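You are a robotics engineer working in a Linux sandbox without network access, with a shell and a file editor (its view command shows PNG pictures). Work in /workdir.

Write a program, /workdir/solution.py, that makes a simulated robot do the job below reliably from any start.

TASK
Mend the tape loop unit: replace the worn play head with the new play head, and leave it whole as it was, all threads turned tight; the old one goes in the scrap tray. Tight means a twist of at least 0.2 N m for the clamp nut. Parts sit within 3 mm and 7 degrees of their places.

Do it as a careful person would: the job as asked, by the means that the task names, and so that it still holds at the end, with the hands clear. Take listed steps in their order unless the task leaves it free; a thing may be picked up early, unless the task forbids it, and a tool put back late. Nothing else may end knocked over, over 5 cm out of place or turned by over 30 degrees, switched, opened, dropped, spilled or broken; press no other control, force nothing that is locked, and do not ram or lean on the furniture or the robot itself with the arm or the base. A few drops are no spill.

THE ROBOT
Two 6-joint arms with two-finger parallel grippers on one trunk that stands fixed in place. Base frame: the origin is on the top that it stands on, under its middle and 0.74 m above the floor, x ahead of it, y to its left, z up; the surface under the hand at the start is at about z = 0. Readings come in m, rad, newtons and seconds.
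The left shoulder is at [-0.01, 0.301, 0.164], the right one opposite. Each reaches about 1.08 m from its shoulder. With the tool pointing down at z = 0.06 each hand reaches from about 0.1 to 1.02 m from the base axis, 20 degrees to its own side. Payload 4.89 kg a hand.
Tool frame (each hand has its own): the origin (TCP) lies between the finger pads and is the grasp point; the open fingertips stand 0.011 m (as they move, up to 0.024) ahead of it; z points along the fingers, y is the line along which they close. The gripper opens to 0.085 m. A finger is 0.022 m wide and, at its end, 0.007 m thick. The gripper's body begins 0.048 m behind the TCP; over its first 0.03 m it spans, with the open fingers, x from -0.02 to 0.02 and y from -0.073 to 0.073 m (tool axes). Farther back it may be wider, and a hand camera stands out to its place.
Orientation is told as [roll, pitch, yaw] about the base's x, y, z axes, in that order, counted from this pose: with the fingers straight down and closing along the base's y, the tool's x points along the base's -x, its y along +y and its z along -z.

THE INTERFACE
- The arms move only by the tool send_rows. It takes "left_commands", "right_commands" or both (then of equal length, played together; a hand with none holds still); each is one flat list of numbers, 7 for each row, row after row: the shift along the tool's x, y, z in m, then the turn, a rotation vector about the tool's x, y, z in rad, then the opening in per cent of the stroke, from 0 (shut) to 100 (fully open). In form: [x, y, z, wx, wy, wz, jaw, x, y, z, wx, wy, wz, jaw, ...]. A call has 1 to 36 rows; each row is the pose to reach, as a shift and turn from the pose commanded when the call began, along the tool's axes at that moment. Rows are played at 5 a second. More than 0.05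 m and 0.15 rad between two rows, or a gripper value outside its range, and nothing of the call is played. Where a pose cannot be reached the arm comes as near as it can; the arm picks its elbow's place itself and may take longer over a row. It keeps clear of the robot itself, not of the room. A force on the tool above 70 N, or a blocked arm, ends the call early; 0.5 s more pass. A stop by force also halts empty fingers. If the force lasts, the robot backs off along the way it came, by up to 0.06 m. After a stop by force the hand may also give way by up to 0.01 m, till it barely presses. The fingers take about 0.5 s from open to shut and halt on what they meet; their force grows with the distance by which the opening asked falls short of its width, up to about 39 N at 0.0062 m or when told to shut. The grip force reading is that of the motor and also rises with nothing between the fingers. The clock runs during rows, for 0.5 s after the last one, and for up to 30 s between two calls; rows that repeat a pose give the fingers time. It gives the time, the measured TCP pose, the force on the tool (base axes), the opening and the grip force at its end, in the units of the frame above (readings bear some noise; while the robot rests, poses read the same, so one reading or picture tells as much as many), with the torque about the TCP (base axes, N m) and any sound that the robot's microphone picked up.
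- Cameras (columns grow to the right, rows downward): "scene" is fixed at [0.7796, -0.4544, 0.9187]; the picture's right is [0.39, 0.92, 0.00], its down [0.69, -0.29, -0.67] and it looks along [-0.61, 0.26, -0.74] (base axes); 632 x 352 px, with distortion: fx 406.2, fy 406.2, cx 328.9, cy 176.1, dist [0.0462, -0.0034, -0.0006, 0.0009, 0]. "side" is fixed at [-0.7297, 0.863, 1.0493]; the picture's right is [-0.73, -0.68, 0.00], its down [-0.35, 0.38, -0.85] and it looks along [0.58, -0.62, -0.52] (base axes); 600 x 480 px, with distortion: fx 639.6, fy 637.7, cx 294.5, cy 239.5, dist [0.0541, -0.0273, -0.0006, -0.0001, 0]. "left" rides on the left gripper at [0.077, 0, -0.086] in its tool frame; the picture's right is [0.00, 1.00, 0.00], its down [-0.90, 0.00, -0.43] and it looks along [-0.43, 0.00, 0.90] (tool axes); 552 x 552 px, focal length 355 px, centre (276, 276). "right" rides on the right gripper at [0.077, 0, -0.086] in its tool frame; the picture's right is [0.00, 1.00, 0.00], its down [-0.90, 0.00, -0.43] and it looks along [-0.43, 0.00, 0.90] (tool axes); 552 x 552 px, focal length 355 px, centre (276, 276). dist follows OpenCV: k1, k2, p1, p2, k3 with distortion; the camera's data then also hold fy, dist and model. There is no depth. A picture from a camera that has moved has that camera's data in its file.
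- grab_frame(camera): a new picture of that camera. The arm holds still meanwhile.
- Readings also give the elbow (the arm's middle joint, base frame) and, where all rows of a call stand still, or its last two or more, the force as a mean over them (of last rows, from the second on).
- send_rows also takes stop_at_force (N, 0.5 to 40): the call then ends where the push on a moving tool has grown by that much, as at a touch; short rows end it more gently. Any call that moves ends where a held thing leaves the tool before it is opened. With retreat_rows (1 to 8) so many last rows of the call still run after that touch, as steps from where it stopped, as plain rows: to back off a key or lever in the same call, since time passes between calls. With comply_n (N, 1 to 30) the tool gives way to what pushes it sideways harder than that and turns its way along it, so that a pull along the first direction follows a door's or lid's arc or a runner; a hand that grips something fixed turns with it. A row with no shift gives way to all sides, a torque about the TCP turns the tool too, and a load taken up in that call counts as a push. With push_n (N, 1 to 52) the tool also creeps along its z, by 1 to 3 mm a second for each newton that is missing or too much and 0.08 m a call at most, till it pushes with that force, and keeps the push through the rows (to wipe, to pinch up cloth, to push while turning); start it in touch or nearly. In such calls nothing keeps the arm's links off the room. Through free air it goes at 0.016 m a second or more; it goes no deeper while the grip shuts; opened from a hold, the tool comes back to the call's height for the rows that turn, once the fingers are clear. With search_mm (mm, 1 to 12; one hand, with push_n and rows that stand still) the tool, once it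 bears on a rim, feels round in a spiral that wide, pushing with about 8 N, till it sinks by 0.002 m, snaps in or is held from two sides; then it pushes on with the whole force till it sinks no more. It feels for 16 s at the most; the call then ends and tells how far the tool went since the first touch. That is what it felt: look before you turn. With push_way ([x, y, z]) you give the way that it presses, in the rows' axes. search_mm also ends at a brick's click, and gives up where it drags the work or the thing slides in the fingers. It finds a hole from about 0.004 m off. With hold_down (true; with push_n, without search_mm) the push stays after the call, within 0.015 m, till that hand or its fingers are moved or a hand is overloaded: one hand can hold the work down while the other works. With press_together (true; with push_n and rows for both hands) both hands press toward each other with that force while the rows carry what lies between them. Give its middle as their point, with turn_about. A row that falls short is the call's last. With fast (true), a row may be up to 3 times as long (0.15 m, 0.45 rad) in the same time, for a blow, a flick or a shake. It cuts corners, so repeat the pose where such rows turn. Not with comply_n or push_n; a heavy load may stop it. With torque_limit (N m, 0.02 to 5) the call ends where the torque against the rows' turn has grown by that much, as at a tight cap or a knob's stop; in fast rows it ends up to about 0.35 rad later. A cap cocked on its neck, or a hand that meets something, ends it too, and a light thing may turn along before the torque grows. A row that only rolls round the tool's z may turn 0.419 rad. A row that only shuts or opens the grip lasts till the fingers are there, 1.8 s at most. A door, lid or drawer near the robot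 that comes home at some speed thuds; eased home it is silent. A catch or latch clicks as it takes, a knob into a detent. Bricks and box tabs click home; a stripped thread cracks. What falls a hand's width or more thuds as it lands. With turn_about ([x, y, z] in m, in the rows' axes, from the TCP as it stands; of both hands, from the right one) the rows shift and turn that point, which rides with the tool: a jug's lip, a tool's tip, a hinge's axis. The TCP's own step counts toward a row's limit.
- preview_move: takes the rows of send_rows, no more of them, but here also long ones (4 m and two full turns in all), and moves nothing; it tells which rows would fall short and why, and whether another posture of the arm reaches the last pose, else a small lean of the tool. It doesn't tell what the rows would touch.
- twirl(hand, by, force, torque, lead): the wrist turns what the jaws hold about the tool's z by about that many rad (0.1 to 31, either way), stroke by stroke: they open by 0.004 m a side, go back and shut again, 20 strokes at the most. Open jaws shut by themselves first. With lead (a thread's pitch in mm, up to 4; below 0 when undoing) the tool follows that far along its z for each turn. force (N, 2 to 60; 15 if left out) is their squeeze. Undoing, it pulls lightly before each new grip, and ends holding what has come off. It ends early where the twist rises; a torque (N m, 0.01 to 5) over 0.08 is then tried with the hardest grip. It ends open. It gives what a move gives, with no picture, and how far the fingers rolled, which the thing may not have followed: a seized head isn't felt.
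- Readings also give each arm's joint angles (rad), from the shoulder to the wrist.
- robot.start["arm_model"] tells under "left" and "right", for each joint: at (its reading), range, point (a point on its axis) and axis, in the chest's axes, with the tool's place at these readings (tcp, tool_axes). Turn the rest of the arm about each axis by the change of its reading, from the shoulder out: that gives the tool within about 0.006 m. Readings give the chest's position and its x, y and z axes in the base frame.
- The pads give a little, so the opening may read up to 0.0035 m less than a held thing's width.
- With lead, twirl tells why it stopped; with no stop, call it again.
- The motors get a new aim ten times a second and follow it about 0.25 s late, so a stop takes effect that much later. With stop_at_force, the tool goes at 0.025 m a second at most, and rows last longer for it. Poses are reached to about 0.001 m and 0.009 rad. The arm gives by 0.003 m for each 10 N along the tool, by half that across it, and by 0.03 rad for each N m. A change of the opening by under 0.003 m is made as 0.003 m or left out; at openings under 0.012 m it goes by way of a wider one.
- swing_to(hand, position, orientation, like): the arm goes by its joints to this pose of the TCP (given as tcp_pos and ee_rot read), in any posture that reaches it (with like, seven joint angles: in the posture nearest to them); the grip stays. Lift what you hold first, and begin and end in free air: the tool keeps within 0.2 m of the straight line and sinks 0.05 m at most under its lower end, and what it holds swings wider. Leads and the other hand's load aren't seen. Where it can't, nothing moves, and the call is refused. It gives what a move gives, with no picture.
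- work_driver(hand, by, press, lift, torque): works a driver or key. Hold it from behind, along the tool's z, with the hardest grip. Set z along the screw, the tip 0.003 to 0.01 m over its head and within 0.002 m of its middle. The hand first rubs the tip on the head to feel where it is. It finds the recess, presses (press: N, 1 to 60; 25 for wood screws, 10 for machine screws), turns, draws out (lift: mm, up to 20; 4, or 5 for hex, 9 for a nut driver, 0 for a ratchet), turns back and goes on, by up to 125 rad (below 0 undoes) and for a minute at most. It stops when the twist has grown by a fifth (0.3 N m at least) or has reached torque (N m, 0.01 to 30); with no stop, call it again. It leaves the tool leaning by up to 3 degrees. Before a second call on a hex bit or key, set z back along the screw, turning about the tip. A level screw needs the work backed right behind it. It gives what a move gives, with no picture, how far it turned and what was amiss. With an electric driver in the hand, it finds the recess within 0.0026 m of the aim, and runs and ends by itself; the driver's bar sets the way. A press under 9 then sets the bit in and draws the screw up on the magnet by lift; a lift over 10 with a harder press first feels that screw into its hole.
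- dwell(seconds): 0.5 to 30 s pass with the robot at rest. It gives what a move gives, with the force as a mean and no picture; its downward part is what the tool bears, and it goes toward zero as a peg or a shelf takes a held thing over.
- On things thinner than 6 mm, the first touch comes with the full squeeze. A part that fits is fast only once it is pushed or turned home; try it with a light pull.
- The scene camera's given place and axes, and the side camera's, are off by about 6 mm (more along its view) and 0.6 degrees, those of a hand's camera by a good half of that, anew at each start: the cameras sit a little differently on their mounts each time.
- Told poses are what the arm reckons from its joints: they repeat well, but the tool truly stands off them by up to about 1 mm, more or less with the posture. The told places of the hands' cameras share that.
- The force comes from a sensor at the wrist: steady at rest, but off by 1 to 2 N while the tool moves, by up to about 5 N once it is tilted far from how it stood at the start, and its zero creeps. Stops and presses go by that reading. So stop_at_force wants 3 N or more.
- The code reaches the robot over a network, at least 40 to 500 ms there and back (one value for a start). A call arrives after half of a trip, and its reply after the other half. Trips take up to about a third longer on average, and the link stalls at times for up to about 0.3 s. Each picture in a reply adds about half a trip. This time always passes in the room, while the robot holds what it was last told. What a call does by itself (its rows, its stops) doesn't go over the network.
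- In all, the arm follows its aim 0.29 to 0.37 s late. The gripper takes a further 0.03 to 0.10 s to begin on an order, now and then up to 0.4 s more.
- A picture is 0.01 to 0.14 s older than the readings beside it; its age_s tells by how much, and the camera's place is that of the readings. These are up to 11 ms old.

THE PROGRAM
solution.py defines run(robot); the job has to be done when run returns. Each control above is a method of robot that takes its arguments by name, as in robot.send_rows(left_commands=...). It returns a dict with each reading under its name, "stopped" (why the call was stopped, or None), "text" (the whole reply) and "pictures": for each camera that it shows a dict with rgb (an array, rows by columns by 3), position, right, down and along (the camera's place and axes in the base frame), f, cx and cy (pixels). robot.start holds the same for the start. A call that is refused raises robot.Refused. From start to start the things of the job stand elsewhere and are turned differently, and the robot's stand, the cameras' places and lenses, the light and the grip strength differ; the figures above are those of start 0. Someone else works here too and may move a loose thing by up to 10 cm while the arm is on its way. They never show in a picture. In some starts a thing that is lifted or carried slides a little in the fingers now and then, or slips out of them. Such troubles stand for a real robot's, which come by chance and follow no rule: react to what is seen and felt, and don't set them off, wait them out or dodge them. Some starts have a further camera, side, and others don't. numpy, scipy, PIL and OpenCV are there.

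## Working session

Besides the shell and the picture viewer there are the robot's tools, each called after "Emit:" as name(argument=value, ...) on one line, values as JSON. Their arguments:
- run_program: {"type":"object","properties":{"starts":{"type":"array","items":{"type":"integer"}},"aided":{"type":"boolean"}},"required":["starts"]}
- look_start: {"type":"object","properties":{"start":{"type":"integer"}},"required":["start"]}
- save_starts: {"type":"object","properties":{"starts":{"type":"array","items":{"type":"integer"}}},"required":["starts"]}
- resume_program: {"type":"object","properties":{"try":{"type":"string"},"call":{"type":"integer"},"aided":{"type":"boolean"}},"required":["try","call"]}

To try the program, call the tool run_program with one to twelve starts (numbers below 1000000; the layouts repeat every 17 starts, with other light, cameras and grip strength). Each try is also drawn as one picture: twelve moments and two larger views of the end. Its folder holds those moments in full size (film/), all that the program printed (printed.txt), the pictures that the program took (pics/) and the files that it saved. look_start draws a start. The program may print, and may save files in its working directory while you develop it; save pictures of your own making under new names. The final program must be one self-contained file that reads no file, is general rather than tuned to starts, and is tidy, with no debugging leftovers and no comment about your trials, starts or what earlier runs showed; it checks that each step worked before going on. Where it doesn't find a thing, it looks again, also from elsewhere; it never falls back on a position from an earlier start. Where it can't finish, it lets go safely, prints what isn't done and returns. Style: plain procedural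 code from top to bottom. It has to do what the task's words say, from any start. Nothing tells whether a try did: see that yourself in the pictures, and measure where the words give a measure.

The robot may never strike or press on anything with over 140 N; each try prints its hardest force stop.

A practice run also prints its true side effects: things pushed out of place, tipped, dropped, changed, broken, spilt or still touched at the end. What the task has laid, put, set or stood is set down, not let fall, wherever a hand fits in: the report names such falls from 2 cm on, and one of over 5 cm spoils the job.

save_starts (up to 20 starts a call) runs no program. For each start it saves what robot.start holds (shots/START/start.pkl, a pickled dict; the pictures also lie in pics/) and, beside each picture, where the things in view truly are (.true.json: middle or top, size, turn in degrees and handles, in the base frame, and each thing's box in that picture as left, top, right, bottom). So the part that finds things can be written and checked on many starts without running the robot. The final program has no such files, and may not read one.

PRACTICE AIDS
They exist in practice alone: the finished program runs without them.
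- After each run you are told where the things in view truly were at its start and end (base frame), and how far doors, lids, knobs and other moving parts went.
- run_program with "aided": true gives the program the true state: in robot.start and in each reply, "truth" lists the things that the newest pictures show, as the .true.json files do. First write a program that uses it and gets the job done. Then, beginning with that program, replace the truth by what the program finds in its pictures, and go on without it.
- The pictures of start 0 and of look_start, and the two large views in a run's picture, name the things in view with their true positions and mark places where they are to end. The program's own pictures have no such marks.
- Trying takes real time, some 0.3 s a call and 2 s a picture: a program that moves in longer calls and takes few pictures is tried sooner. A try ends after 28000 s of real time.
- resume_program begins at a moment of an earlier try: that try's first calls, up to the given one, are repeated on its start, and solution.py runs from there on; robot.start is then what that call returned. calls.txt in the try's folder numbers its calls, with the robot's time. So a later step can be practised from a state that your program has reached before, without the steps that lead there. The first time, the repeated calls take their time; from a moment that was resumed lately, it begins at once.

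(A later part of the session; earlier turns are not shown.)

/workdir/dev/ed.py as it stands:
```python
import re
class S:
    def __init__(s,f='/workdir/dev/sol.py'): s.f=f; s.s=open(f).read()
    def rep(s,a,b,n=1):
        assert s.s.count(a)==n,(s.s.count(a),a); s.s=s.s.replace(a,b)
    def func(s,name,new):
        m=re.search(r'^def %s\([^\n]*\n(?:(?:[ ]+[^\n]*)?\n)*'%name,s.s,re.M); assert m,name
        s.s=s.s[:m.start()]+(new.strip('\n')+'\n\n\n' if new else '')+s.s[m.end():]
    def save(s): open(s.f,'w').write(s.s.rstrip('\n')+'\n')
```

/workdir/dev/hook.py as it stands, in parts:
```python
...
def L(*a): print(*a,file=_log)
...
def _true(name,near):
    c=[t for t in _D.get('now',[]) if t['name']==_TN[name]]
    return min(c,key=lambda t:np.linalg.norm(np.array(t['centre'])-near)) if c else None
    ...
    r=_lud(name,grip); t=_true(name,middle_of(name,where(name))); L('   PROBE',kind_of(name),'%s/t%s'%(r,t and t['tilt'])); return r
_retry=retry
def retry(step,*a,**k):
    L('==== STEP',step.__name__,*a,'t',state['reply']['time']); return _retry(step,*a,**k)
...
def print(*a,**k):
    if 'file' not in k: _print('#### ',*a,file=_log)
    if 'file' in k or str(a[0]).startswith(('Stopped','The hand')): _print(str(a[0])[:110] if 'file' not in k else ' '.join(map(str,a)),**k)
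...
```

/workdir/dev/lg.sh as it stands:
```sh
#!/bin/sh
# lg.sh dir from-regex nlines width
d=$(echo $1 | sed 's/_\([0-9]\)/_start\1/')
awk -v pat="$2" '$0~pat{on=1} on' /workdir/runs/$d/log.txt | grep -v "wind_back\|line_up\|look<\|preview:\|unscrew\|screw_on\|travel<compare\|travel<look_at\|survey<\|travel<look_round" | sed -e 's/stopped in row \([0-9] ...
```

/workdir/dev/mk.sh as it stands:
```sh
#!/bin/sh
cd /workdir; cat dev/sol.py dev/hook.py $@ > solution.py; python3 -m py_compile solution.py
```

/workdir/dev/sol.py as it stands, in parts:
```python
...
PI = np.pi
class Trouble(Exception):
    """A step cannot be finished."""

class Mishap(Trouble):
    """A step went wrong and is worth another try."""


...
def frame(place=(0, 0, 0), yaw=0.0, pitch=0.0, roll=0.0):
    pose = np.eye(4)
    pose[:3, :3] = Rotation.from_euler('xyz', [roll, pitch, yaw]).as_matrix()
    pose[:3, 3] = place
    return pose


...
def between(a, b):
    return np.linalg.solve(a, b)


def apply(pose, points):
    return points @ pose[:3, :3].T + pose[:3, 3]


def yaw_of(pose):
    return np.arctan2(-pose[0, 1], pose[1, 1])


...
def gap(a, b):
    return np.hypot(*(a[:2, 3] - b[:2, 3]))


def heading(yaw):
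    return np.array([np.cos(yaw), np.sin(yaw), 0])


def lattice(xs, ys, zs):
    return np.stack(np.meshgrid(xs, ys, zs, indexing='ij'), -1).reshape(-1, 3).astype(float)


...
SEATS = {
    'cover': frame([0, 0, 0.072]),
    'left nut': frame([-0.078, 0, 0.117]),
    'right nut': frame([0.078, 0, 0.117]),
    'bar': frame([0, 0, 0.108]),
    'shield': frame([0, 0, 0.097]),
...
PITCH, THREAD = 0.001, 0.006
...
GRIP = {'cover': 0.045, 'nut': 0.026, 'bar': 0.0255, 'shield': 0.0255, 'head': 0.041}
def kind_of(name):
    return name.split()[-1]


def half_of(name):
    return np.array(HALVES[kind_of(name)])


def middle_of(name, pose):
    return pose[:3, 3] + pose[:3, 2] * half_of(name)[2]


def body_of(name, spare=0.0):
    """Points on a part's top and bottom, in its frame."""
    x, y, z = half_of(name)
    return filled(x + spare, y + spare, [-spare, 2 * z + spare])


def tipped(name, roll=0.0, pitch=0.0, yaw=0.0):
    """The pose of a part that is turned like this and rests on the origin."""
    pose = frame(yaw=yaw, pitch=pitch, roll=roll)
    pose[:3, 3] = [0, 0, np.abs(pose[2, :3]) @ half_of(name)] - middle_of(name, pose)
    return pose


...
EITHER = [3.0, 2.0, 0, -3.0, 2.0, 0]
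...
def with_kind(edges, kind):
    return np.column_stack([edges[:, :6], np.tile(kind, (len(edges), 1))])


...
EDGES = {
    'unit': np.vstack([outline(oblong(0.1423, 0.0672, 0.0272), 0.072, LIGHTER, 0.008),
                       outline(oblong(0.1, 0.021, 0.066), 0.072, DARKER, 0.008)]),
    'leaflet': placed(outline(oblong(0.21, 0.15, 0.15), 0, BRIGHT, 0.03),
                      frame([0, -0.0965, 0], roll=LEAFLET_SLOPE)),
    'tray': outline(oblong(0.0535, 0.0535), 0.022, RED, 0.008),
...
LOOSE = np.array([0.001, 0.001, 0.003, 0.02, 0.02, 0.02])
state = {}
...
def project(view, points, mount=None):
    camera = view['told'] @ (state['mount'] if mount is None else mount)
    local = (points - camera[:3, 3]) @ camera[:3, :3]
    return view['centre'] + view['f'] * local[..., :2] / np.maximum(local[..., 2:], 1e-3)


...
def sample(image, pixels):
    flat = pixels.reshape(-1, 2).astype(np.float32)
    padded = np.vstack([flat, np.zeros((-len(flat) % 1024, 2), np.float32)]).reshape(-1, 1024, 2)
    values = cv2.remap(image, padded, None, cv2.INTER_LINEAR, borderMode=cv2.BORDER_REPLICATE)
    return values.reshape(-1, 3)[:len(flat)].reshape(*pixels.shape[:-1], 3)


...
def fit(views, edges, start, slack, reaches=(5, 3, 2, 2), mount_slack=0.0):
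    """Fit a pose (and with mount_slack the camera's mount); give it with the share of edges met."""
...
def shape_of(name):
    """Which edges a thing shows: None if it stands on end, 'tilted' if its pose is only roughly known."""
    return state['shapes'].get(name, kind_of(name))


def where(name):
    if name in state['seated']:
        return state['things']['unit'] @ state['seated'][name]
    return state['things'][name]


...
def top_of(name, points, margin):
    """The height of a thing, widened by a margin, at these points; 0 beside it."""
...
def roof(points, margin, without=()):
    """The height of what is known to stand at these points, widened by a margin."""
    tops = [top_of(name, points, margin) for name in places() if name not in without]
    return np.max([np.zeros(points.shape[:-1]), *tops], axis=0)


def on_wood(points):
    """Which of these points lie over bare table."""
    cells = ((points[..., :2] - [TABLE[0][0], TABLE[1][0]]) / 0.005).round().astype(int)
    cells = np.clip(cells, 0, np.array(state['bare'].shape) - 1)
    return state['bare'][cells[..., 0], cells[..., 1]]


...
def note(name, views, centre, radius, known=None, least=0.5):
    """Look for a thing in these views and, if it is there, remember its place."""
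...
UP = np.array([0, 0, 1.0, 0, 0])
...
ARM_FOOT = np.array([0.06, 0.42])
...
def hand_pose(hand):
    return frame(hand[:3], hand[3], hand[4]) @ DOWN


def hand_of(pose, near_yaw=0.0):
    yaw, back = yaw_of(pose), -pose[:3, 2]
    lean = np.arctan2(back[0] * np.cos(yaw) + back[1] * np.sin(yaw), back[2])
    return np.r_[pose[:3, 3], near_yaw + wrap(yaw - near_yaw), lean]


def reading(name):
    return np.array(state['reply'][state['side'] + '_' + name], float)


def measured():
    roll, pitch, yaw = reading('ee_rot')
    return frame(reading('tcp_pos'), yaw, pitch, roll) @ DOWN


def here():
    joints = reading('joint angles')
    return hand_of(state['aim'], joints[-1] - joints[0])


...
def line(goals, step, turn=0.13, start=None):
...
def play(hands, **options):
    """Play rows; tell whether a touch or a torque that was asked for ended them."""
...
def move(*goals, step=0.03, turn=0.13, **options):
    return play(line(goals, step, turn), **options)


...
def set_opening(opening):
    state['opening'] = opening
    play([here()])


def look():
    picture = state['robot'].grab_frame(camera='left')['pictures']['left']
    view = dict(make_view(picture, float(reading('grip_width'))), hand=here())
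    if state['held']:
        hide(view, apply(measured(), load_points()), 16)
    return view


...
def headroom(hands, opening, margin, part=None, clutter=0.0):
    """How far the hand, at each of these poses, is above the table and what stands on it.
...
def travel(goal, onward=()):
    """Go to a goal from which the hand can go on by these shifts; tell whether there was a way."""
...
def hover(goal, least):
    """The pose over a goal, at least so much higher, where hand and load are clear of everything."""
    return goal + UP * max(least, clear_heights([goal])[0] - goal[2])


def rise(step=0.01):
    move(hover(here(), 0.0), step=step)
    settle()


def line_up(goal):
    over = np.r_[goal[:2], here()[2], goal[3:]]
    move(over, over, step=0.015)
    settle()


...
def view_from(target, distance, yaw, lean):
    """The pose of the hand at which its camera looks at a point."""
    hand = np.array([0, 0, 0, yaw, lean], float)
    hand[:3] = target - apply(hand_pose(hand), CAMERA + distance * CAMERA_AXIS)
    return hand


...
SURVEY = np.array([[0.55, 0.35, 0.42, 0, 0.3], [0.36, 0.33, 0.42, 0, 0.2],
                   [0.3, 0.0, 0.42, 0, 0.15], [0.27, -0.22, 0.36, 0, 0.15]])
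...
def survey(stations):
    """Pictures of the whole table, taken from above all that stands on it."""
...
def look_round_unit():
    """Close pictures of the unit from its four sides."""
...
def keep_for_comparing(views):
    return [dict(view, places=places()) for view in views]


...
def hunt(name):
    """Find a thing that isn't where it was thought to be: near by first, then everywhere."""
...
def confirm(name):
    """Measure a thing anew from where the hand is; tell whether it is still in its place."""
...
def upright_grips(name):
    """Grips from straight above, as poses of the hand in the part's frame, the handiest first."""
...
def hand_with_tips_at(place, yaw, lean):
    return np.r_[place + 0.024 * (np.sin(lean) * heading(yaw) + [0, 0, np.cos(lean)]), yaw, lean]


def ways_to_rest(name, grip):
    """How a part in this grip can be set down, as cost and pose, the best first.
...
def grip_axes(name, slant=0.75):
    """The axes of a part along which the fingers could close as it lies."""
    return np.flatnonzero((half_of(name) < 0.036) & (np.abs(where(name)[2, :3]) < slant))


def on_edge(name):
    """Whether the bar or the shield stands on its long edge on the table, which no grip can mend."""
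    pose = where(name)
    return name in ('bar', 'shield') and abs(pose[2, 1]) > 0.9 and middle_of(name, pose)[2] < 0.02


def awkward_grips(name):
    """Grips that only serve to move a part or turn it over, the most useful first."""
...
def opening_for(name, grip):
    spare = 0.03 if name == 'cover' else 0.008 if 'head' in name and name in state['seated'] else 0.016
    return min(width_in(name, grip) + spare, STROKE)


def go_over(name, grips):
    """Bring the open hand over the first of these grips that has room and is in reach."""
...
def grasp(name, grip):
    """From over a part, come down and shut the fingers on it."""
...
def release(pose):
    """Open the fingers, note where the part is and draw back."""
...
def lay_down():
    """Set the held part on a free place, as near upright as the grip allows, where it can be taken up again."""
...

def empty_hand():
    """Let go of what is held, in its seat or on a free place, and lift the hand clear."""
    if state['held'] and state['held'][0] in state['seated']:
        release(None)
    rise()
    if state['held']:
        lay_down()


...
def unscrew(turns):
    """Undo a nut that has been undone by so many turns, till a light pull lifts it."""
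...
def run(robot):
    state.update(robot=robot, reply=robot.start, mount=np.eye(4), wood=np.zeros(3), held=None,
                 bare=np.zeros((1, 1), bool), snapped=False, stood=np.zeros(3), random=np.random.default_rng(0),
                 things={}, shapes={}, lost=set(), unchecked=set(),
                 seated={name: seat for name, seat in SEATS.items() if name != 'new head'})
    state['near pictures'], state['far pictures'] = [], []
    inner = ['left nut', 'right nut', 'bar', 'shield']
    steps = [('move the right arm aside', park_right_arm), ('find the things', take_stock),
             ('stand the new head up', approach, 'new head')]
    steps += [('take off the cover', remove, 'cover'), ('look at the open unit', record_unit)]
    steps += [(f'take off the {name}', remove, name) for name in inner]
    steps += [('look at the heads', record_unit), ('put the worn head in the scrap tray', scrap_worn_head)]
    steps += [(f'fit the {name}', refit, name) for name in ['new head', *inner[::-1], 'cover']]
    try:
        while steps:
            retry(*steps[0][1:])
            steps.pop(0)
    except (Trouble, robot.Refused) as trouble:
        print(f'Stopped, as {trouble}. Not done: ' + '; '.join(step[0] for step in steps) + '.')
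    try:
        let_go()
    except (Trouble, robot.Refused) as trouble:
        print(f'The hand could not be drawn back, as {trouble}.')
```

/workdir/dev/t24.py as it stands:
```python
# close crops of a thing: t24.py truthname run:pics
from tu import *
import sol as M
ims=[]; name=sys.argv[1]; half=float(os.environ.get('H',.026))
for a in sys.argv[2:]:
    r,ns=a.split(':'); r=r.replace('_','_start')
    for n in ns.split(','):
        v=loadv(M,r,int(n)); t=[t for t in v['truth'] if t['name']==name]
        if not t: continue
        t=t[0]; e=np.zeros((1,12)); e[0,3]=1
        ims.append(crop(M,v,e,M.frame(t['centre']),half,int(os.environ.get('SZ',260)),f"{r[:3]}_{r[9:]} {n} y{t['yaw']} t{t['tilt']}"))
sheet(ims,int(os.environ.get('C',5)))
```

View /workdir/tmp/m.png

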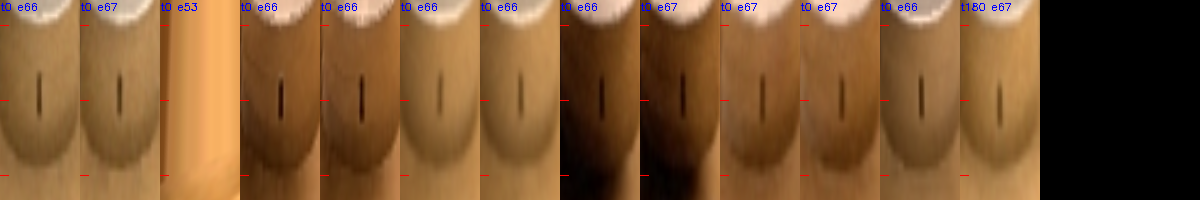

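```bash
cd /workdir; sh dev/lg.sh 027_1 "DROP cover" 24 130 | grep -v "^rise"; echo; sh dev/lg.sh 027_15 "did not go into" 400 130 | grep -v "^rise\|^so<\|^travel<bring\|^take" | awk 'NR<=24'; grep -B8 "did not go into" runs/027_start15/log.txt | cut -c1-170 | tail -5
```

```text
   DROP cover at [-54 22 202]
travel<bring_over<lay_down 11  [233 198 201] [0 -1.48] F [0 -0 -0] w 59 IH [-26 -15 62] y7 t36 
travel<bring_over<lay_down 1  [234 199 201] [0 -1.48] F [0 0 -0] w 0 IH [-26 -15 63] y7 t36 
####   the cover slipped out of the fingers.
   OUTLINE cover r 0 q 3.23 [228 174 124] tilt 85 ERR [7 2 -2] tilt 36 3.2s
   FIND cover r 0.049 q 0.39 cover [239 170 81] 103 ERR [18 -1] 1 tilt 36 0.7s
travel<go_over<approach 4  [228 173 204] [0 -1.35] F [0 0 0] w 85  
grasp<grasp 10 {saf: 6} [227 174 154] [0 -1.35] F [0 0 0] w 85  
so<grasp<grasp 1  [227 173 162] [-0.01 -1.36] F [-5 4 20] w 53  
take<approach 9 {saf: 12} [222 173 186] [-0.01 -1.36] F [-9 1 16] w 10 IH [-1 -0 22] y-0 t37 STOP
   !!MOVED head cover [0.222 0.172 0.126] -78 37 -> [0.22 0.168 0.126] -78 32
so<release<release 1  [223 173 181] [-0.01 -1.35] F [0 0 0] w 40  
####   the cover was caught on something.
   OUTLINE cover r 0 q 3.02 [231 171 134] tilt 8 ERR [11 3 8] tilt 32 3.9s
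   FIND cover r 0.049 q 0.34 cover upside down [235 159 146] -76 ERR [15 -8] 1 tilt 32 0.8s
travel<go_over<approach 28  [230 171 221] [0 1.82] F [0 0 0] w 85  
grasp<grasp 11 {saf: 6} [230 171 171] [0 1.83] F [-0 0 0] w 85  
so<grasp<grasp 1  [223 169 176] [0.01 1.81] F [-27 -5 18] w 32  
take<approach 9 {saf: 12} [226 170 191] [0.01 1.81] F [1 2 13] w 0 IH [0 2 23] y-1 t37 STOP
####   the cover slipped out of the fingers.

####   the cover did not go into its seat.
lower_onto<lay_down 17 {saf: 4} [410 475 71] [-0 0] F [0 -0 -1] w 52 IH [-20 -0 -6] y1 t5 STOP
   !!MOVED head cover [0.43 0.475 0.041] 1 5 -> [0.423 0.475 0.033] 1 0
   FIND unit r 0.13 q 0.95 unit [212 113 0] -79 ERR [-0 -0] -0 tilt 0 0.2s
travel<go_over<approach 26  [410 474 111] [-0 -0] F [-0 -0 0] w 85  
   FIND cover r 0.11 q 0.96 cover [422 475 0] -179 ERR [-0 0] -0 tilt 0 0.0s
grasp<grasp 14 {saf: 6} [422 475 44] [0 0.01] F [-0 -0 0] w 82  
   DROP cover at [-229 209 100]
####   the cover slipped out of the fingers.
   OUTLINE cover r 0 q 2.14 [398 363 42] tilt 84 ERR [-1 -5 16] tilt 90 2.2s
   FIND cover r 0.049 q 0.94 cover on its side [374 390 26] 47 ERR [-0 0] -0 tilt 90 0.6s
travel<go_over<approach 18  [410 381 184] [0.87 0.84] F [-1 0 3] w 84  
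   FIND cover r 0.11 q 0.96 cover on its side [374 389 26] 47 ERR [-0 -0] -0 tilt 90 0.1s
grasp<grasp 28 {saf: 6} [410 381 47] [0.87 0.83] F [-1 -0 2] w 84  
####   the cover slipped out of the fingers.
   OUTLINE cover r 0 q 1.93 [403 385 34] tilt 75 ERR [-1 -3 8] tilt 90 2.0s
   FIND cover r 0.049 q 0.90 cover on its side [385 415 26] 33 ERR [-0 0] -0 tilt 90 0.4s
travel<go_over<approach 16  [418 398 174] [0.87 0.58] F [-1 -0 2] w 85  
   FIND cover r 0.11 q 0.96 cover on its side [385 415 26] 32 ERR [-0 0] -0 tilt 90 0.0s
grasp<grasp 26 {saf: 6} [418 398 46] [0.87 0.58] F [-1 -0 3] w 85  
lower_onto<lay_down 16 {saf: 4} [365 526 117] [-0 -1.57] F [0 0 3] w 64 IH [-0 -0 -0] y0 t90 STOP
travel<go_over<approach 16  [364 504 251] [0 0] F [0 -0 0] w 85  
grasp<grasp 11 {saf: 6} [364 505 201] [0 0] F [-0 -0 1] w 82  
lower_onto<lay_down 17 {saf: 4} [409 475 201] [0 0] F [-0 -0 0] w 51 IH [-0 -0 -1] y23 t90 STOP
874 t1534 move<line_up<fit_in 2  [213.7, 112.9, 211.9] [0.01, 1.77] F [0.9, 35.1, 26.6] T 0.5 w 52.6 IH [-18.0, -0.0, -5.0] y1 t10 
875 t1536 move<fit_in<refit 27 {'stop_at_force': 4} [213.9, 113.4, 206.6] [0.01, 1.77] F [0.0, -0.7, -0.8] T 0.0 w 52.3 IH [-20.0, -1.0, -7.0] y1 t5 stopped in row 4 (lef
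876 t1541 push<fit_in<refit 3 {'push_n': 6, 'search_mm': 4} [212.7, 114.4, 196.9] [0.08, 1.77] F [0.2, -0.2, 0.7] T 0.01 w 52.3 IH [-20.0, 0.0, -6.0] y1 t0 the left tool 
877 t1542 move<push<fit_in 1  [212.5, 114.2, 197.1] [0.08, 1.77] F [-0.3, -0.1, 0.7] T -0.03 w 52.3 IH [-20.0, 0.0, -7.0] y1 t1 
####  Trying again, as the cover did not go into its seat.
```

```bash
cd /workdir; grep -B22 "did not go into" runs/027_start15/log.txt | sed -e 's/, / /g;s/ T [-0-9.]*//' | cut -c1-175 | head -18; grep -A22 "\[365\.[0-9], 526\.[0-9], 117" runs/027_start15/log.txt | sed -e 's/, / /g;s/ T [-0-9.]*//' | cut -c1-140 | head -14
```

```text
857 t1504 move<turn_nut<tighten 1  [197.9 190.2 145.5] [-0.0 -1.92] F [-0.5 -1.4 0.8] w 25.0 IH [-0.0 0.0 2.0] y0 t0 
858 t1505 move<turn_nut<tighten 1  [197.9 190.3 145.5] [-0.01 -2.02] F [-0.2 -0.3 1.2] w 25.0 IH [-0.0 0.0 2.0] y0 t0 
859 t1506 set_opening<release<release 1  [198.0 189.4 145.6] [-0.01 -2.03] F [0.0 -0.5 1.0] w 33.5  
860 t1507 move<rise<release 3  [197.5 190.2 178.4] [-0.01 -2.03] F [0.2 -0.5 -0.6] w 33.5  
861 t1508 set_opening<refit 1  [197.5 190.2 178.3] [-0.01 -2.03] F [-0.2 -0.8 -0.2] w 85.0  
862 look<look<confirm PIC 163
   FIND unit r 0.11 q 1.02 unit [211.9 113.9 0.0] -79.1 ERR [-0.3 0.1] -0.1 tilt 0 0.1s
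==== STEP refit cover t 1508.5
864 t1512 travel<go_over<approach 13  [518.0 461.5 110.1] [-0.01 -1.55] F [-0.4 -0.4 0.3] w 85.0  
865 look<look<confirm PIC 164
   FIND cover r 0.11 q 0.96 cover [518.5 460.5 0.0] 91.0 ERR [-0.5 0.5] 0.0 tilt 0 0.0s
866 t1513 move<line_up<grasp 2  [518.0 459.9 110.2] [0.0 -1.56] F [-0.6 -0.4 0.2] w 81.9  
867 t1517 move<grasp<grasp 14 {'stop_at_force': 6} [518.8 460.1 45.5] [0.0 -1.56] F [0.2 -0.7 0.9] w 81.9  
868 t1519 set_opening<grasp<grasp 1  [518.7 460.1 45.8] [0.0 -1.56] F [-0.1 -0.8 0.2] w 52.3  
869 t1520 move<rise<take 5  [518.6 460.0 70.3] [0.0 -1.56] F [0.2 -0.2 -1.4] w 52.3 IH [-0.0 0.0 -0.0] y0 t0 
871 t1529 travel<bring_over<fit_in 36  [305.0 265.3 189.4] [0.0 0.94] F [0.1 -1.0 -0.6] w 51.9 IH [-7.0 0.0 24.0] y-0 t0 
872 t1533 travel<bring_over<fit_in 17  [212.3 122.0 209.3] [-0.03 1.78] F [-3.1 35.8 23.5] w 51.9 IH [-10.0 -0.0 22.0] y0 t6 
873 look<look<check_load PIC 165
995 t1742 move<lower_onto<lay_down 16 {'stop_at_force': 4} [365.2 526.3 117.4] [-0.7 -1.57] F [0.4 0.6 3.0] w 64.7 IH [-0.0 -0.0 -0.0] y0 t9
996 t1743 set_opening<release<release 1  [365.2 526.3 117.4] [-0.7 -1.57] F [-0.3 0.0 2.8] w 85.0  
997 t1745 move<rise<release 9  [364.6 526.1 244.2] [-0.7 -1.57] F [0.0 0.7 1.5] w 85.0  
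999 t1749 travel<go_over<approach 16  [364.7 504.9 251.3] [0.0 0.0] F [0.2 -0.3 0.2] w 85.0  
1000 t1750 move<line_up<grasp 2  [364.7 504.9 251.2] [0.0 0.0] F [0.2 0.1 0.5] w 82.3  
1001 t1753 move<grasp<grasp 11 {'stop_at_force': 6} [364.9 505.2 201.0] [0.0 0.0] F [-0.2 -0.6 1.1] w 82.3  
1002 t1755 set_opening<grasp<grasp 1  [364.9 504.8 201.8] [0.0 0.0] F [-0.9 -1.1 3.4] w 51.9  
1003 t1757 move<rise<take 5  [364.8 504.8 225.5] [0.0 0.0] F [0.0 -0.1 -0.4] w 51.9 IH [-0.0 0.0 -1.0] y25 t90 
1005 t1762 travel<bring_over<lay_down 8  [410.1 475.2 225.9] [0.0 0.0] F [-0.9 -0.1 -0.6] w 51.9 IH [0.0 -0.0 -0.0] y28 t90 
1006 t1763 move<line_up<lower_onto 2  [409.9 475.2 225.9] [0.0 0.0] F [-0.9 -0.2 -0.1] w 51.9 IH [0.0 -0.0 -0.0] y25 t90 
1007 t1765 move<lower_onto<lay_down 17 {'stop_at_force': 4} [409.8 475.2 201.8] [0.0 0.0] F [-0.3 -0.6 0.7] w 51.9 IH [-0.0 -0.0 -1.0] y23 t
1008 t1767 set_opening<release<release 1  [409.8 475.2 201.7] [0.0 0.0] F [0.1 -0.6 0.7] w 82.3  
1009 t1768 move<rise<release 3  [409.8 475.1 242.9] [0.0 0.0] F [0.1 0.2 -0.1] w 82.3  
1010 preview:  row 9 (row 9: the arm would meet the robot's body; short by 0.033 m and 
```

```bash
cd /workdir/dev; cp sol.py sol_027.py; cat > e26.py <<'EOF'
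from ed import S
s=S()
s.rep("points + [0, 0, 0.4 * half_of(name)[2]]","points + [0, 0, 0.75 * half_of(name)[2]]")
# next grip
s.rep("""    rest = ways_to_rest(name, grip)[0][1]
    upright, sure""","""    turns_left, rest = ways_to_rest(name, grip)[0]
    upright, sure""")
s.rep("""        next_grip = hand_with_tips_at(middle_of(name, rest), next_grip[3], 0.87)
""","""        toward = np.arctan2(rest[1, 2], rest[0, 2]) if round(turns_left) == 1 else next_grip[3]
        next_grip = hand_with_tips_at(middle_of(name, rest), toward, 0.87)
""")
s.rep("""        shifts = np.array([0, 1, -1]) * (long / 2 if long > 0.04 else 0.007)
""","""        shifts = np.array([0, 0.5, -0.5, 0.85, -0.85]) * long if long > 0.04 else (0, 0.007, -0.007)
""")
s.rep("+ 0.1 * bool(shift)\n","+ 0.1 * bool(shift) + abs(shift)\n")
s.func('drag_clear','''
def drag_clear(name):
    """Press the shut fingers on a part and drag it to where a grip has room; tell whether that could be done."""
    pose = where(name)
    body = apply(pose, body_of(name))
    foot, reach = max(0.0, body[:, 2].min()), half_of(name)[0] * pose[:3, 0] * (half_of(name)[0] > 0.036)
    spots = [middle_of(name, pose) + share * reach for share in (0, 0.55, -0.55, 0.85, -0.85)[:1 + 4 * reach.any()]]
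    yaws = [np.arctan2(-pose[0, axis], pose[1, axis]) + turn for axis in grip_axes(name) for turn in (0, PI)]
    grips = np.array([hand_with_tips_at(np.r_[spot[:2], foot + 0.003], yaw, 0) for spot in spots for yaw in yaws])
    opening = opening_for(name, between(pose, hand_pose(grips[0])))

    def cost(shift):
        swept, length = body + np.linspace(0.1, 1, 16)[:, None, None] * shift[:3], np.linalg.norm(shift)
        blocked = np.max(np.mean(roof(swept, -0.002, [name]) > foot + 0.005, 1))
        cramped = [headroom(grips + shift, opening, margin, name).max() < 0 for margin in (0.005, 0.012, 0.025)]
        floor = on_wood(swept[-1]) if foot < 0.008 else roof(swept[-1], 0, [name]) > foot - 0.012
        inward = max(0.0, 0.3 - np.linalg.norm(spots[0][:2] + shift[:2] - ARM_FOOT))
        lengthwise = abs(shift[:3] @ pose[:3, 0]) / length * on_edge(name)
        return 20 * blocked + np.dot(cramped, [4, 2, 1]) - 4 * floor.mean() + 30 * inward + 8 * (length + lengthwise)

    ways = yaw_of(where('unit')) + np.arange(16) * PI / 8
    shifts = [np.r_[distance * heading(way), 0, 0] for distance in (0.03, 0.06, 0.1, 0.16, 0.24) for way in ways]
    for shift, lean, turn, spot in product(sorted(shifts, key=cost)[:8], (0, 0.35, 0.6), range(12), spots):
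        tips = np.r_[spot[:2], top_of(name, spot[None], 0.003)[0] + 0.011 * np.sin(lean)]
        goal = hand_with_tips_at(tips, yaw_of(pose) + turn * PI / 6, lean)
        if headroom(line([goal + shift], 0.01, start=goal) + [goal], 0, 0.004, name).min() < -0.002:
            continue
        over = hover(goal, 0.04)
        sink = goal - over - 0.02 * UP
        if travel(over, [sink, sink + shift]):
            set_opening(0.0)
            if move(here() + sink, step=0.003, stop_at_force=4):
                play([here()] * 3 + line([here() + shift], 0.008), push_n=5, push_way=(-measured()[2, :3]).tolist())
            rise()
            state['things'][name] = frame(shift[:3]) @ pose
            state['lost'].add(name)
            state['wedged'].discard(name)
            return True
    return False
''')
s.func('lies_upside_down','''
def gap_height(name):
    """How far the dark gap in a standing head's round face is above its foot, or None if it can't be seen."""
    pose, heights = where(name), np.arange(0.007, 0.023, 0.0002)
    for turn in (0, 0.5, -0.5):
        if travel(hover(view_from(middle_of(name, pose), 0.17, yaw_of(pose) + PI + turn, 0.35), 0.0)):
            view = look()
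            if note(name, [view], pose[:3, 3], 0.005, pose):
                face = apply(where(name), lattice([-0.0108], np.arange(-0.004, 0.004, 0.0004), heights))
                light = sample(view['tone'], project(view, face))[:, 0].reshape(-1, len(heights))
                dark = max((light[:-6] + light[6:]) / 2 - light[3:-3], key=np.sum)
                return np.average(heights, weights=np.clip(dark - 0.3 * dark.max(), 1e-9, 0.3 * dark.max() + 1e-9))
    return None


def lies_upside_down(name, grip):
    """From over a part that has strayed, find out whether it has landed the wrong way up."""
    if name == 'new head':
        height = gap_height(name)
        return height is not None and height < 0.015
    if kind_of(name) not in ('nut', 'shield'):
        return False
    goal, opening = hand_of(where(name) @ grip, here()[3]), opening_for(name, grip)
    state['opening'] = 0.0 if name == 'shield' else opening
    line_up(goal)
    if name == 'shield':
        # The shut fingers sink into its open side.
        wrong = not move(goal + 0.0025 * UP, step=0.003, stop_at_force=3)
    else:
        # The fingertips pass round its narrow boss, whereas they halt at its rim or ride up over it.
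        move(goal + 0.008 * UP, step=0.005, stop_at_force=6)
        before = reading('force')[2]
        set_opening(0.018)
        wrong = reading('grip_width') < 0.02 and reading('force')[2] < before + 3
        set_opening(opening)
    rise()
    return wrong
''')
s.func('approach','''
def approach(name):
    """Bring the hand over an upright grip on a part; if there is none, move or turn the part first."""
    unseen = frame([9, 9, 0])
    for _ in range(16):
        for missing in ('unit', 'tray', name):
            if missing in state['lost']:
                hunt(missing)
        landmark = 'unit' if name in state['seated'] else name
        grip = go_over(name, upright_grips(name))
        upright = grip is not None
        if not upright and landmark == name:
            if (on_edge(name) or name in state['wedged']) and drag_clear(name):
                continue
            grip = go_over(name, awkward_grips(name))
            if grip is None and drag_clear(name):
                continue
        known = where(landmark)
        if grip is None:
            break
        if gap(known, unseen) > 0.004 and not confirm(landmark):
            unseen = known
        elif upright and landmark in state['strayed']:
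            if lies_upside_down(name, grip):
                state['things'][name], state['shapes'][name] = where(name) @ tipped(name, PI), None
            else:
                state['strayed'].discard(name)
        elif upright or name == 'worn head':
            return grip
        else:
            take(name, grip)
            lay_down()
    raise Trouble(f'the hand cannot get at the {name}')
''')
s.rep("""    if kind_of(name) in ('nut', 'shield') and name not in state['seated']:
        state['unchecked'].add(name)
""","")
s.rep("""            state['lost'].add(name)
        raise Mishap(f'the {name} slipped""","""            state['lost'].add(name)
            state['strayed'].add(name)
        raise Mishap(f'the {name} slipped""")
s.rep("""        del state['things'][name]
        return True
    if quality < 0.4:""","""        del state['things'][name]
        state['strayed'].discard(name)
        return True
    if quality < 0.4:""")
s.rep("""        at_home = (gap(seat, frame(last)) < 0.06
                   and fit(views, with_kind(EDGES[kind_of(name)], EITHER), seat, LOOSE)[1] > 0.4)
""","""        at_home = gap(seat, frame(last)) < 0.06 and (
            quality < 0.4 or fit(views, with_kind(EDGES[kind_of(name)], EITHER), seat, LOOSE)[1] > 0.4)
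""")
s.rep("things={}, shapes={}, lost=set(), unchecked=set(),","things={}, shapes={}, lost=set(), strayed=set(), wedged=set(),")
s.func('take','''
def take(name, grip):
    """From over a part, grasp it, free it and lift it clear."""
    pose, vague = where(name), shape_of(name) == 'tilted'
    if vague:
        state['wedged'].add(name)
    grasp(name, grip)
    if 'nut' in name and name in state['seated']:
        unscrew((state['seated'][name][2, 3] - SEATS[name][2, 3]) / PITCH)
        state['held'] = name, between(measured(), frame(measured()[:3, 3] - [0, 0, GRIP['nut']]))
    elif name != 'cover' and not vague:
        # A hard squeeze flings a small part that slips, so hold no harder than carrying needs.
        set_opening(float(reading('grip_width')) - 0.002)
    if name in state['seated']:
        move(here() + 0.012 * UP, step=0.002)
        del state['seated'][name]
    elif vague and move(here() + 0.025 * UP, step=0.003, stop_at_force=12):
        release(pose)
        state['lost'].add(name)
        raise Mishap(f'the {name} was caught on something')
    rise(0.006)
    state['wedged'].discard(name)
''')
s.func('remove','''
def remove(name):
    """Take a part off the unit. One that has fallen out of reach may wait till the others are off."""
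    if name in state['seated'] or name in state['lost'] | state['strayed']:
        try:
            grip = approach(name)
        except Trouble as trouble:
            if isinstance(trouble, Mishap) or 'shield' not in state['seated'] or 'nut' not in name or name in state['seated']:
                raise
            return
        if where(name)[2, 3] > 0.02:
            take(name, grip)
            lay_down()
''')
s.rep("""    state['near pictures'] = keep_for_comparing(look_round_unit())
""","""    state['near pictures'] = keep_for_comparing(look_round_unit())
    state['far pictures'] = keep_for_comparing(survey(SURVEY[::-1]))
""")
s.rep("""    steps += [(f'take off the {name}', remove, name) for name in inner]
""","""    steps += [(f'take off the {name}', remove, name) for name in inner + inner[:2]]
""")
s.save()
EOF
python3 e26.py; grep -n "unchecked" sol.py; python3 t24.py "clamp bar" 027_7:$(awk '/DROP bar/{on=1} on&&/look_at.*PIC/{printf "%s,",$NF}' ../runs/027_start7/log.txt | sed 's/,$//') >/dev/null; H=.1 SZ=400 C=3 python3 t24.py "clamp bar" 027_7:$(awk '/DROP bar/{on=1} on&&/look_at.*PIC/{printf "%s,",$NF}' ../runs/027_start7/log.txt | sed 's/,$//')
```

```text
(no output)
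```

View /workdir/tmp/m.png

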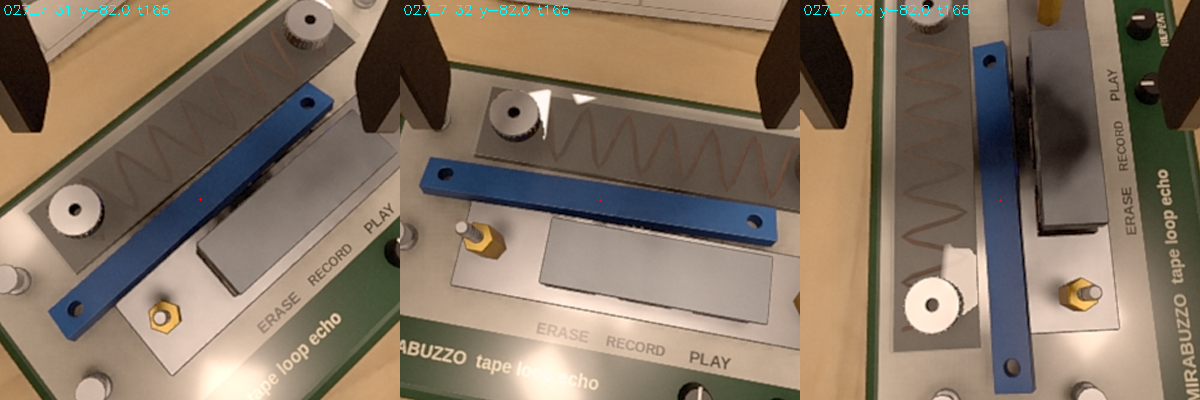

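```bash
cd /workdir/dev; cat > e27.py <<'EOF'
from ed import S
s=S()
s.rep("class Mishap(Trouble):","class Mishap(Exception):")
s.func('remove','''
def remove(name):
    """Take a part off the unit. One that has fallen out of reach waits till the others are off."""
    if name in state['seated'] or name in state['lost'] | state['strayed']:
        try:
            grip = approach(name)
        except Trouble:
            if name in state['strayed'] and name != 'cover' and 'shield' in state['seated'] and not state['held']:
                return
            raise
        if where(name)[2, 3] > 0.02:
            take(name, grip)
            lay_down()
''')
s.rep("""    steps += [(f'take off the {name}', remove, name) for name in inner + inner[:2]]
""","""    steps += [(f'{verb} the {name}', remove, name) for verb in ('take off', 'secure') for name in inner]
""")
s.rep("""        at_home = gap(seat, frame(last)) < 0.06 and (
            quality < 0.4 or fit(views, with_kind(EDGES[kind_of(name)], EITHER), seat, LOOSE)[1] > 0.4)
""","""        away, edges = gap(seat, frame(last)), with_kind(EDGES[kind_of(name)], EITHER)
        at_home = (away < 0.03 and quality < 0.4) or (away < 0.06 and fit(views, edges, seat, LOOSE)[1] > 0.4)
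""")
s.rep("""        empty_hand()
    except Trouble:
""","""        empty_hand()
    except (Trouble, Mishap):
""")
s.rep("""    except (Trouble, robot.Refused) as trouble:
        print(f'The hand""","""    except (Trouble, Mishap, robot.Refused) as trouble:
        print(f'The hand""")
s.save()
h=open('hook.py').read()
h=h.replace("_retry=retry\n","""_gh=gap_height
def gap_height(name):
    r=_gh(name); t=_true(name,middle_of(name,where(name))); L('   GAP',r and round(r*1000,2),'t',t and t['tilt']); return r
_retry=retry
""",1); open('hook.py','w').write(h)
EOF
python3 e27.py; cat > headtest.py <<'EOF'

def _run(robot):
    state.update(robot=robot, reply=robot.start, mount=np.eye(4), wood=np.zeros(3), held=None,
                 bare=np.zeros((1, 1), bool), snapped=False, stood=np.zeros(3), random=np.random.default_rng(0),
                 things={}, shapes={}, lost=set(), strayed=set(), wedged=set(),
                 seated={name: seat for name, seat in SEATS.items() if name != 'new head'})
    state['near pictures'], state['far pictures'] = [], []
    n='new head'
    try:
        retry(park_right_arm); retry(take_stock); retry(approach,n); gap_height(n)
        state['things'][n], state['shapes'][n] = where(n) @ tipped(n, PI), None
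        retry(approach,n); state['strayed'].add(n); retry(approach,n)
    except Trouble as e: print('Stopped',e)
EOF
sh mk.sh dev/headtest.py
```

```text
(no output)
```

Emit:
run_program(starts=[0,2,8,10,12,14], aided=true)

```text
start 0: the program ran to its end; ended at 171 s after 120 calls; force stops 0; side effects: none; picture: runs/028_start0/film.png
truly, at the start (base frame, m): tape loop unit middle [0.196, -0.108, 0.066], turned -86.0 degrees; new play head middle [0.16, 0.183, 0.011], turned -86.0 degrees; head cover middle [0.184, -0.109, 0.105], turned -86.0 degrees; echo scrap top [0.24, -0.363, 0.004], turned -89.0 degrees; echo leaflet middle [0.463, -0.039, 0.133], turned -94.0 degrees; red kids t-shirt middle [0.452, -0.618, 0.044], its own corners (two of the hem, then the upper outer ends) [[0.446, -0.558, 0.01], [0.46, -0.619, 0.006], [0.349, -0.661, 0.005], [0.534, -0.571, 0.005]], the middle of its top edge [0.422, -0.663, 0.009], 16% lying open; merch bin middle [0.44, -0.613, 0.043], turned -90.0 degrees
truly, at the end (base frame, m): tape loop unit middle [0.196, -0.108, 0.066], turned -86.0 degrees; new play head middle [0.153, 0.145, 0.015], turned 90.0 degrees; head cover middle [0.184, -0.109, 0.105], turned -86.0 degrees; echo scrap top [0.24, -0.363, 0.004], turned -89.0 degrees; spare head pad middle [0.22, 0.2, 0.006], turned -83.0 degrees; purple mini plug middle [0.242, 0.407, 0.014], turned 90.0 degrees; red mini plug middle [0.242, 0.439, 0.014], turned 90.0 degrees; green mini plug middle [0.242, 0.471, 0.014], turned 90.0 degrees; echo leaflet middle [0.463, -0.039, 0.133], turned -94.0 degrees; purple mini lead middle [0.395, 0.407, 0.011]; orange mini plug middle [0.242, 0.503, 0.014], turned 90.0 degrees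; red mini lead middle [0.395, 0.439, 0.011]; left lead board middle [0.395, 0.455, 0.004], turned -90.0 degrees; green mini lead middle [0.395, 0.471, 0.011]; orange mini lead middle [0.395, 0.503, 0.011]

start 2: the program ran to its end; ended at 180 s after 121 calls; force stops 0; side effects: none; picture: runs/028_start2/film.png
truly, at the start (base frame, m): tape loop unit middle [0.177, 0.099, 0.066], turned -92.0 degrees; new play head middle [0.196, 0.325, 0.027], turned -113.0 degrees; head cover middle [0.165, 0.099, 0.105], turned -92.0 degrees; echo scrap top [0.158, -0.247, 0.004], turned -104.0 degrees; echo leaflet middle [0.44, -0.031, 0.133], turned -77.0 degrees; purple mini plug middle [0.499, 0.557, 0.014], turned -90.0 degrees; red mini plug middle [0.499, 0.589, 0.014], turned -90.0 degrees; green mini plug middle [0.499, 0.621, 0.014], turned -90.0 degrees; orange mini plug middle [0.499, 0.653, 0.014], turned -90.0 degrees; purple mini lead middle [0.345, 0.557, 0.011]; red mini lead middle [0.345, 0.589, 0.011]; green mini lead middle [0.345, 0.621, 0.011]; left lead board middle [0.345, 0.605, 0.004], turned -90.0 degrees; orange mini lead middle [0.345, 0.653, 0.011]
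truly, at the end (base frame, m): tape loop unit middle [0.177, 0.099, 0.066], turned -92.0 degrees; new play head middle [0.38, 0.309, 0.015], turned -90.0 degrees; head cover middle [0.165, 0.099, 0.105], turned -92.0 degrees; echo scrap top [0.158, -0.247, 0.004], turned -104.0 degrees; spare head pad middle [0.178, 0.342, 0.006], turned -79.0 degrees; purple mini lead middle [0.345, 0.557, 0.011]; purple mini plug middle [0.499, 0.557, 0.014], turned -90.0 degrees; red mini lead middle [0.345, 0.589, 0.011]; guitar body middle [0.241, 0.273, -0.163], turned -90.0 degrees; left lead board middle [0.345, 0.605, 0.004], turned -90.0 degrees; red mini plug middle [0.499, 0.589, 0.014], turned -90.0 degrees; purple mini plug middle [0.192, 0.557, 0.014], turned 90.0 degrees; cork mat middle [0.242, 0.27, -0.198], turned -90.0 degrees; green mini lead middle [0.345, 0.621, 0.011]; green mini plug middle [0.499, 0.621, 0.014], turned -90.0 degrees; red mini plug middle [0.192, 0.589, 0.014], turned 90.0 degrees

start 8: the program ran to its end; ended at 280 s after 174 calls; force stops 0; side effects: none; picture: runs/028_start8/film.png
truly, at the start (base frame, m): tape loop unit middle [0.164, 0.074, 0.066], turned -92.0 degrees; new play head middle [0.212, 0.44, 0.015], turned -89.0 degrees; head cover middle [0.152, 0.075, 0.105], turned -92.0 degrees; echo scrap top [0.242, -0.183, 0.004], turned -97.0 degrees; echo leaflet middle [0.469, 0.064, 0.133], turned -74.0 degrees; purple mini plug middle [0.549, 0.607, 0.014], turned -90.0 degrees; spare head pad middle [0.23, 0.39, 0.006], turned -90.0 degrees; purple mini lead middle [0.395, 0.607, 0.011]; red mini plug middle [0.549, 0.639, 0.014], turned -90.0 degrees; red mini lead middle [0.395, 0.639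, 0.011]; green mini plug middle [0.549, 0.671, 0.014], turned -90.0 degrees; left lead board middle [0.395, 0.655, 0.004], turned -90.0 degrees
truly, at the end (base frame, m): tape loop unit middle [0.164, 0.074, 0.066], turned -92.0 degrees; new play head middle [0.38, 0.398, 0.015], turned -90.0 degrees; head cover middle [0.152, 0.075, 0.105], turned -92.0 degrees; echo scrap top [0.242, -0.183, 0.004], turned -97.0 degrees; spare head pad middle [0.23, 0.39, 0.006], turned -90.0 degrees; purple mini lead middle [0.395, 0.607, 0.011]; red mini lead middle [0.395, 0.639, 0.011]; purple mini plug middle [0.242, 0.607, 0.014], turned 90.0 degrees; left lead board middle [0.395, 0.655, 0.004], turned -90.0 degrees; purple mini plug middle [0.549, 0.607, 0.014], turned -90.0 degrees; green mini lead middle [0.395, 0.671, 0.011]; red mini plug middle [0.242, 0.639, 0.014], turned 90.0 degrees; red mini plug middle [0.549, 0.639, 0.014], turned -90.0 degrees; green mini plug middle [0.242, 0.671, 0.014], turned 90.0 degrees; orange mini lead middle [0.395, 0.703, 0.011]; green mini plug middle [0.549, 0.671, 0.014], turned -90.0 degrees

start 10: the program ran to its end; ended at 248 s after 156 calls; force stops 0; side effects: none; picture: runs/028_start10/film.png
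truly, at the start (base frame, m): tape loop unit middle [0.206, 0.087, 0.066], turned -107.0 degrees; new play head middle [0.287, 0.427, 0.009], turned 105.0 degrees; head cover middle [0.194, 0.091, 0.105], turned -107.0 degrees; echo scrap top [0.263, -0.215, 0.004], turned -72.0 degrees; echo leaflet middle [0.506, 0.054, 0.133], turned -92.0 degrees; purple mini plug middle [0.549, 0.607, 0.014], turned -90.0 degrees; spare head pad middle [0.22, 0.403, 0.006], turned -86.0 degrees; purple mini lead middle [0.395, 0.607, 0.011]; red mini plug middle [0.549, 0.639, 0.014], turned -90.0 degrees; red mini lead middle [0.395, 0.639, 0.011]
truly, at the end (base frame, m): tape loop unit middle [0.206, 0.087, 0.066], turned -107.0 degrees; new play head middle [0.38, 0.383, 0.015], turned 90.0 degrees; head cover middle [0.194, 0.091, 0.105], turned -107.0 degrees; echo scrap top [0.263, -0.215, 0.004], turned -72.0 degrees; spare head pad middle [0.22, 0.403, 0.006], turned -86.0 degrees; purple mini lead middle [0.395, 0.607, 0.011]; red mini lead middle [0.395, 0.639, 0.011]; purple mini plug middle [0.242, 0.607, 0.014], turned 90.0 degrees; left lead board middle [0.395, 0.655, 0.004], turned -90.0 degrees; red mini plug middle [0.242, 0.639, 0.014], turned 90.0 degrees; green mini lead middle [0.395, 0.671, 0.011]; green mini plug middle [0.242, 0.671, 0.014], turned 90.0 degrees; orange mini lead middle [0.395, 0.703, 0.011]; echo leaflet middle [0.506, 0.054, 0.133], turned -92.0 degrees; orange mini plug middle [0.242, 0.703, 0.014], turned 90.0 degrees

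start 12: the program ran to its end; ended at 188 s after 114 calls; force stops 0; side effects: none; picture: runs/028_start12/film.png
truly, at the start (base frame, m): tape loop unit middle [0.225, 0.099, 0.066], turned -94.0 degrees; new play head middle [0.216, 0.437, 0.027], turned 150.0 degrees; head cover middle [0.213, 0.1, 0.105], turned -94.0 degrees; echo scrap top [0.227, -0.185, 0.004], turned -89.0 degrees; echo leaflet middle [0.517, 0.029, 0.133], turned -98.0 degrees; purple mini plug middle [0.549, 0.607, 0.014], turned -90.0 degrees; purple mini lead middle [0.395, 0.607, 0.011]
truly, at the end (base frame, m): tape loop unit middle [0.225, 0.099, 0.066], turned -94.0 degrees; new play head middle [0.365, 0.353, 0.015], turned -90.0 degrees; head cover middle [0.213, 0.1, 0.105], turned -94.0 degrees; echo scrap top [0.227, -0.185, 0.004], turned -89.0 degrees; spare head pad middle [0.231, 0.417, 0.006], turned -69.0 degrees; purple mini lead middle [0.395, 0.607, 0.011]; purple mini plug middle [0.242, 0.607, 0.014], turned 90.0 degrees; red mini lead middle [0.395, 0.639, 0.011]; left lead board middle [0.395, 0.655, 0.004], turned -90.0 degrees; red mini plug middle [0.242, 0.639, 0.014], turned 90.0 degrees; purple mini plug middle [0.549, 0.607, 0.014], turned -90.0 degrees; green mini lead middle [0.395, 0.671, 0.011]; red mini plug middle [0.549, 0.639, 0.014], turned -90.0 degrees; green mini plug middle [0.242, 0.671, 0.014], turned 90.0 degrees; echo leaflet middle [0.517, 0.029, 0.133], turned -98.0 degrees; orange mini lead middle [0.395, 0.703, 0.011]

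start 14: the program ran to its end; ended at 394 s after 252 calls; force stops 0; side effects: none; picture: runs/028_start14/film.png
truly, at the start (base frame, m): tape loop unit middle [0.184, 0.076, 0.066], turned -103.0 degrees; new play head middle [0.244, 0.344, 0.015], turned -164.0 degrees; head cover middle [0.172, 0.079, 0.105], turned -103.0 degrees; echo scrap top [0.236, -0.191, 0.004], turned -123.0 degrees; echo leaflet middle [0.495, 0.074, 0.133], turned -96.0 degrees; purple mini plug middle [0.549, 0.607, 0.014], turned -90.0 degrees; red mini plug middle [0.549, 0.639, 0.014], turned -90.0 degrees; green mini plug middle [0.549, 0.671, 0.014], turned -90.0 degrees; orange mini plug middle [0.549, 0.703, 0.014], turned -90.0 degrees; purple mini lead middle [0.395, 0.607, 0.011]; red mini lead middle [0.395, 0.639, 0.011]; left lead board middle [0.395, 0.655, 0.004], turned -90.0 degrees; green mini lead middle [0.395, 0.671, 0.011]
truly, at the end (base frame, m): tape loop unit middle [0.184, 0.076, 0.066], turned -103.0 degrees; new play head middle [0.336, 0.313, 0.015], turned -180.0 degrees; head cover middle [0.172, 0.079, 0.105], turned -103.0 degrees; echo scrap top [0.236, -0.191, 0.004], turned -123.0 degrees; spare head pad middle [0.238, 0.391, 0.006], turned -93.0 degrees; echo leaflet middle [0.495, 0.074, 0.133], turned -96.0 degrees; purple mini lead middle [0.395, 0.607, 0.011]; purple mini plug middle [0.242, 0.607, 0.014], turned 90.0 degrees; red mini lead middle [0.395, 0.639, 0.011]; red mini plug middle [0.242, 0.639, 0.014], turned 90.0 degrees; left lead board middle [0.395, 0.655, 0.004], turned -90.0 degrees; purple mini plug middle [0.549, 0.607, 0.014], turned -90.0 degrees; green mini lead middle [0.395, 0.671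, 0.011]; green mini plug middle [0.242, 0.671, 0.014], turned 90.0 degrees; red mini plug middle [0.549, 0.639, 0.014], turned -90.0 degrees; orange mini lead middle [0.395, 0.703, 0.011]
```

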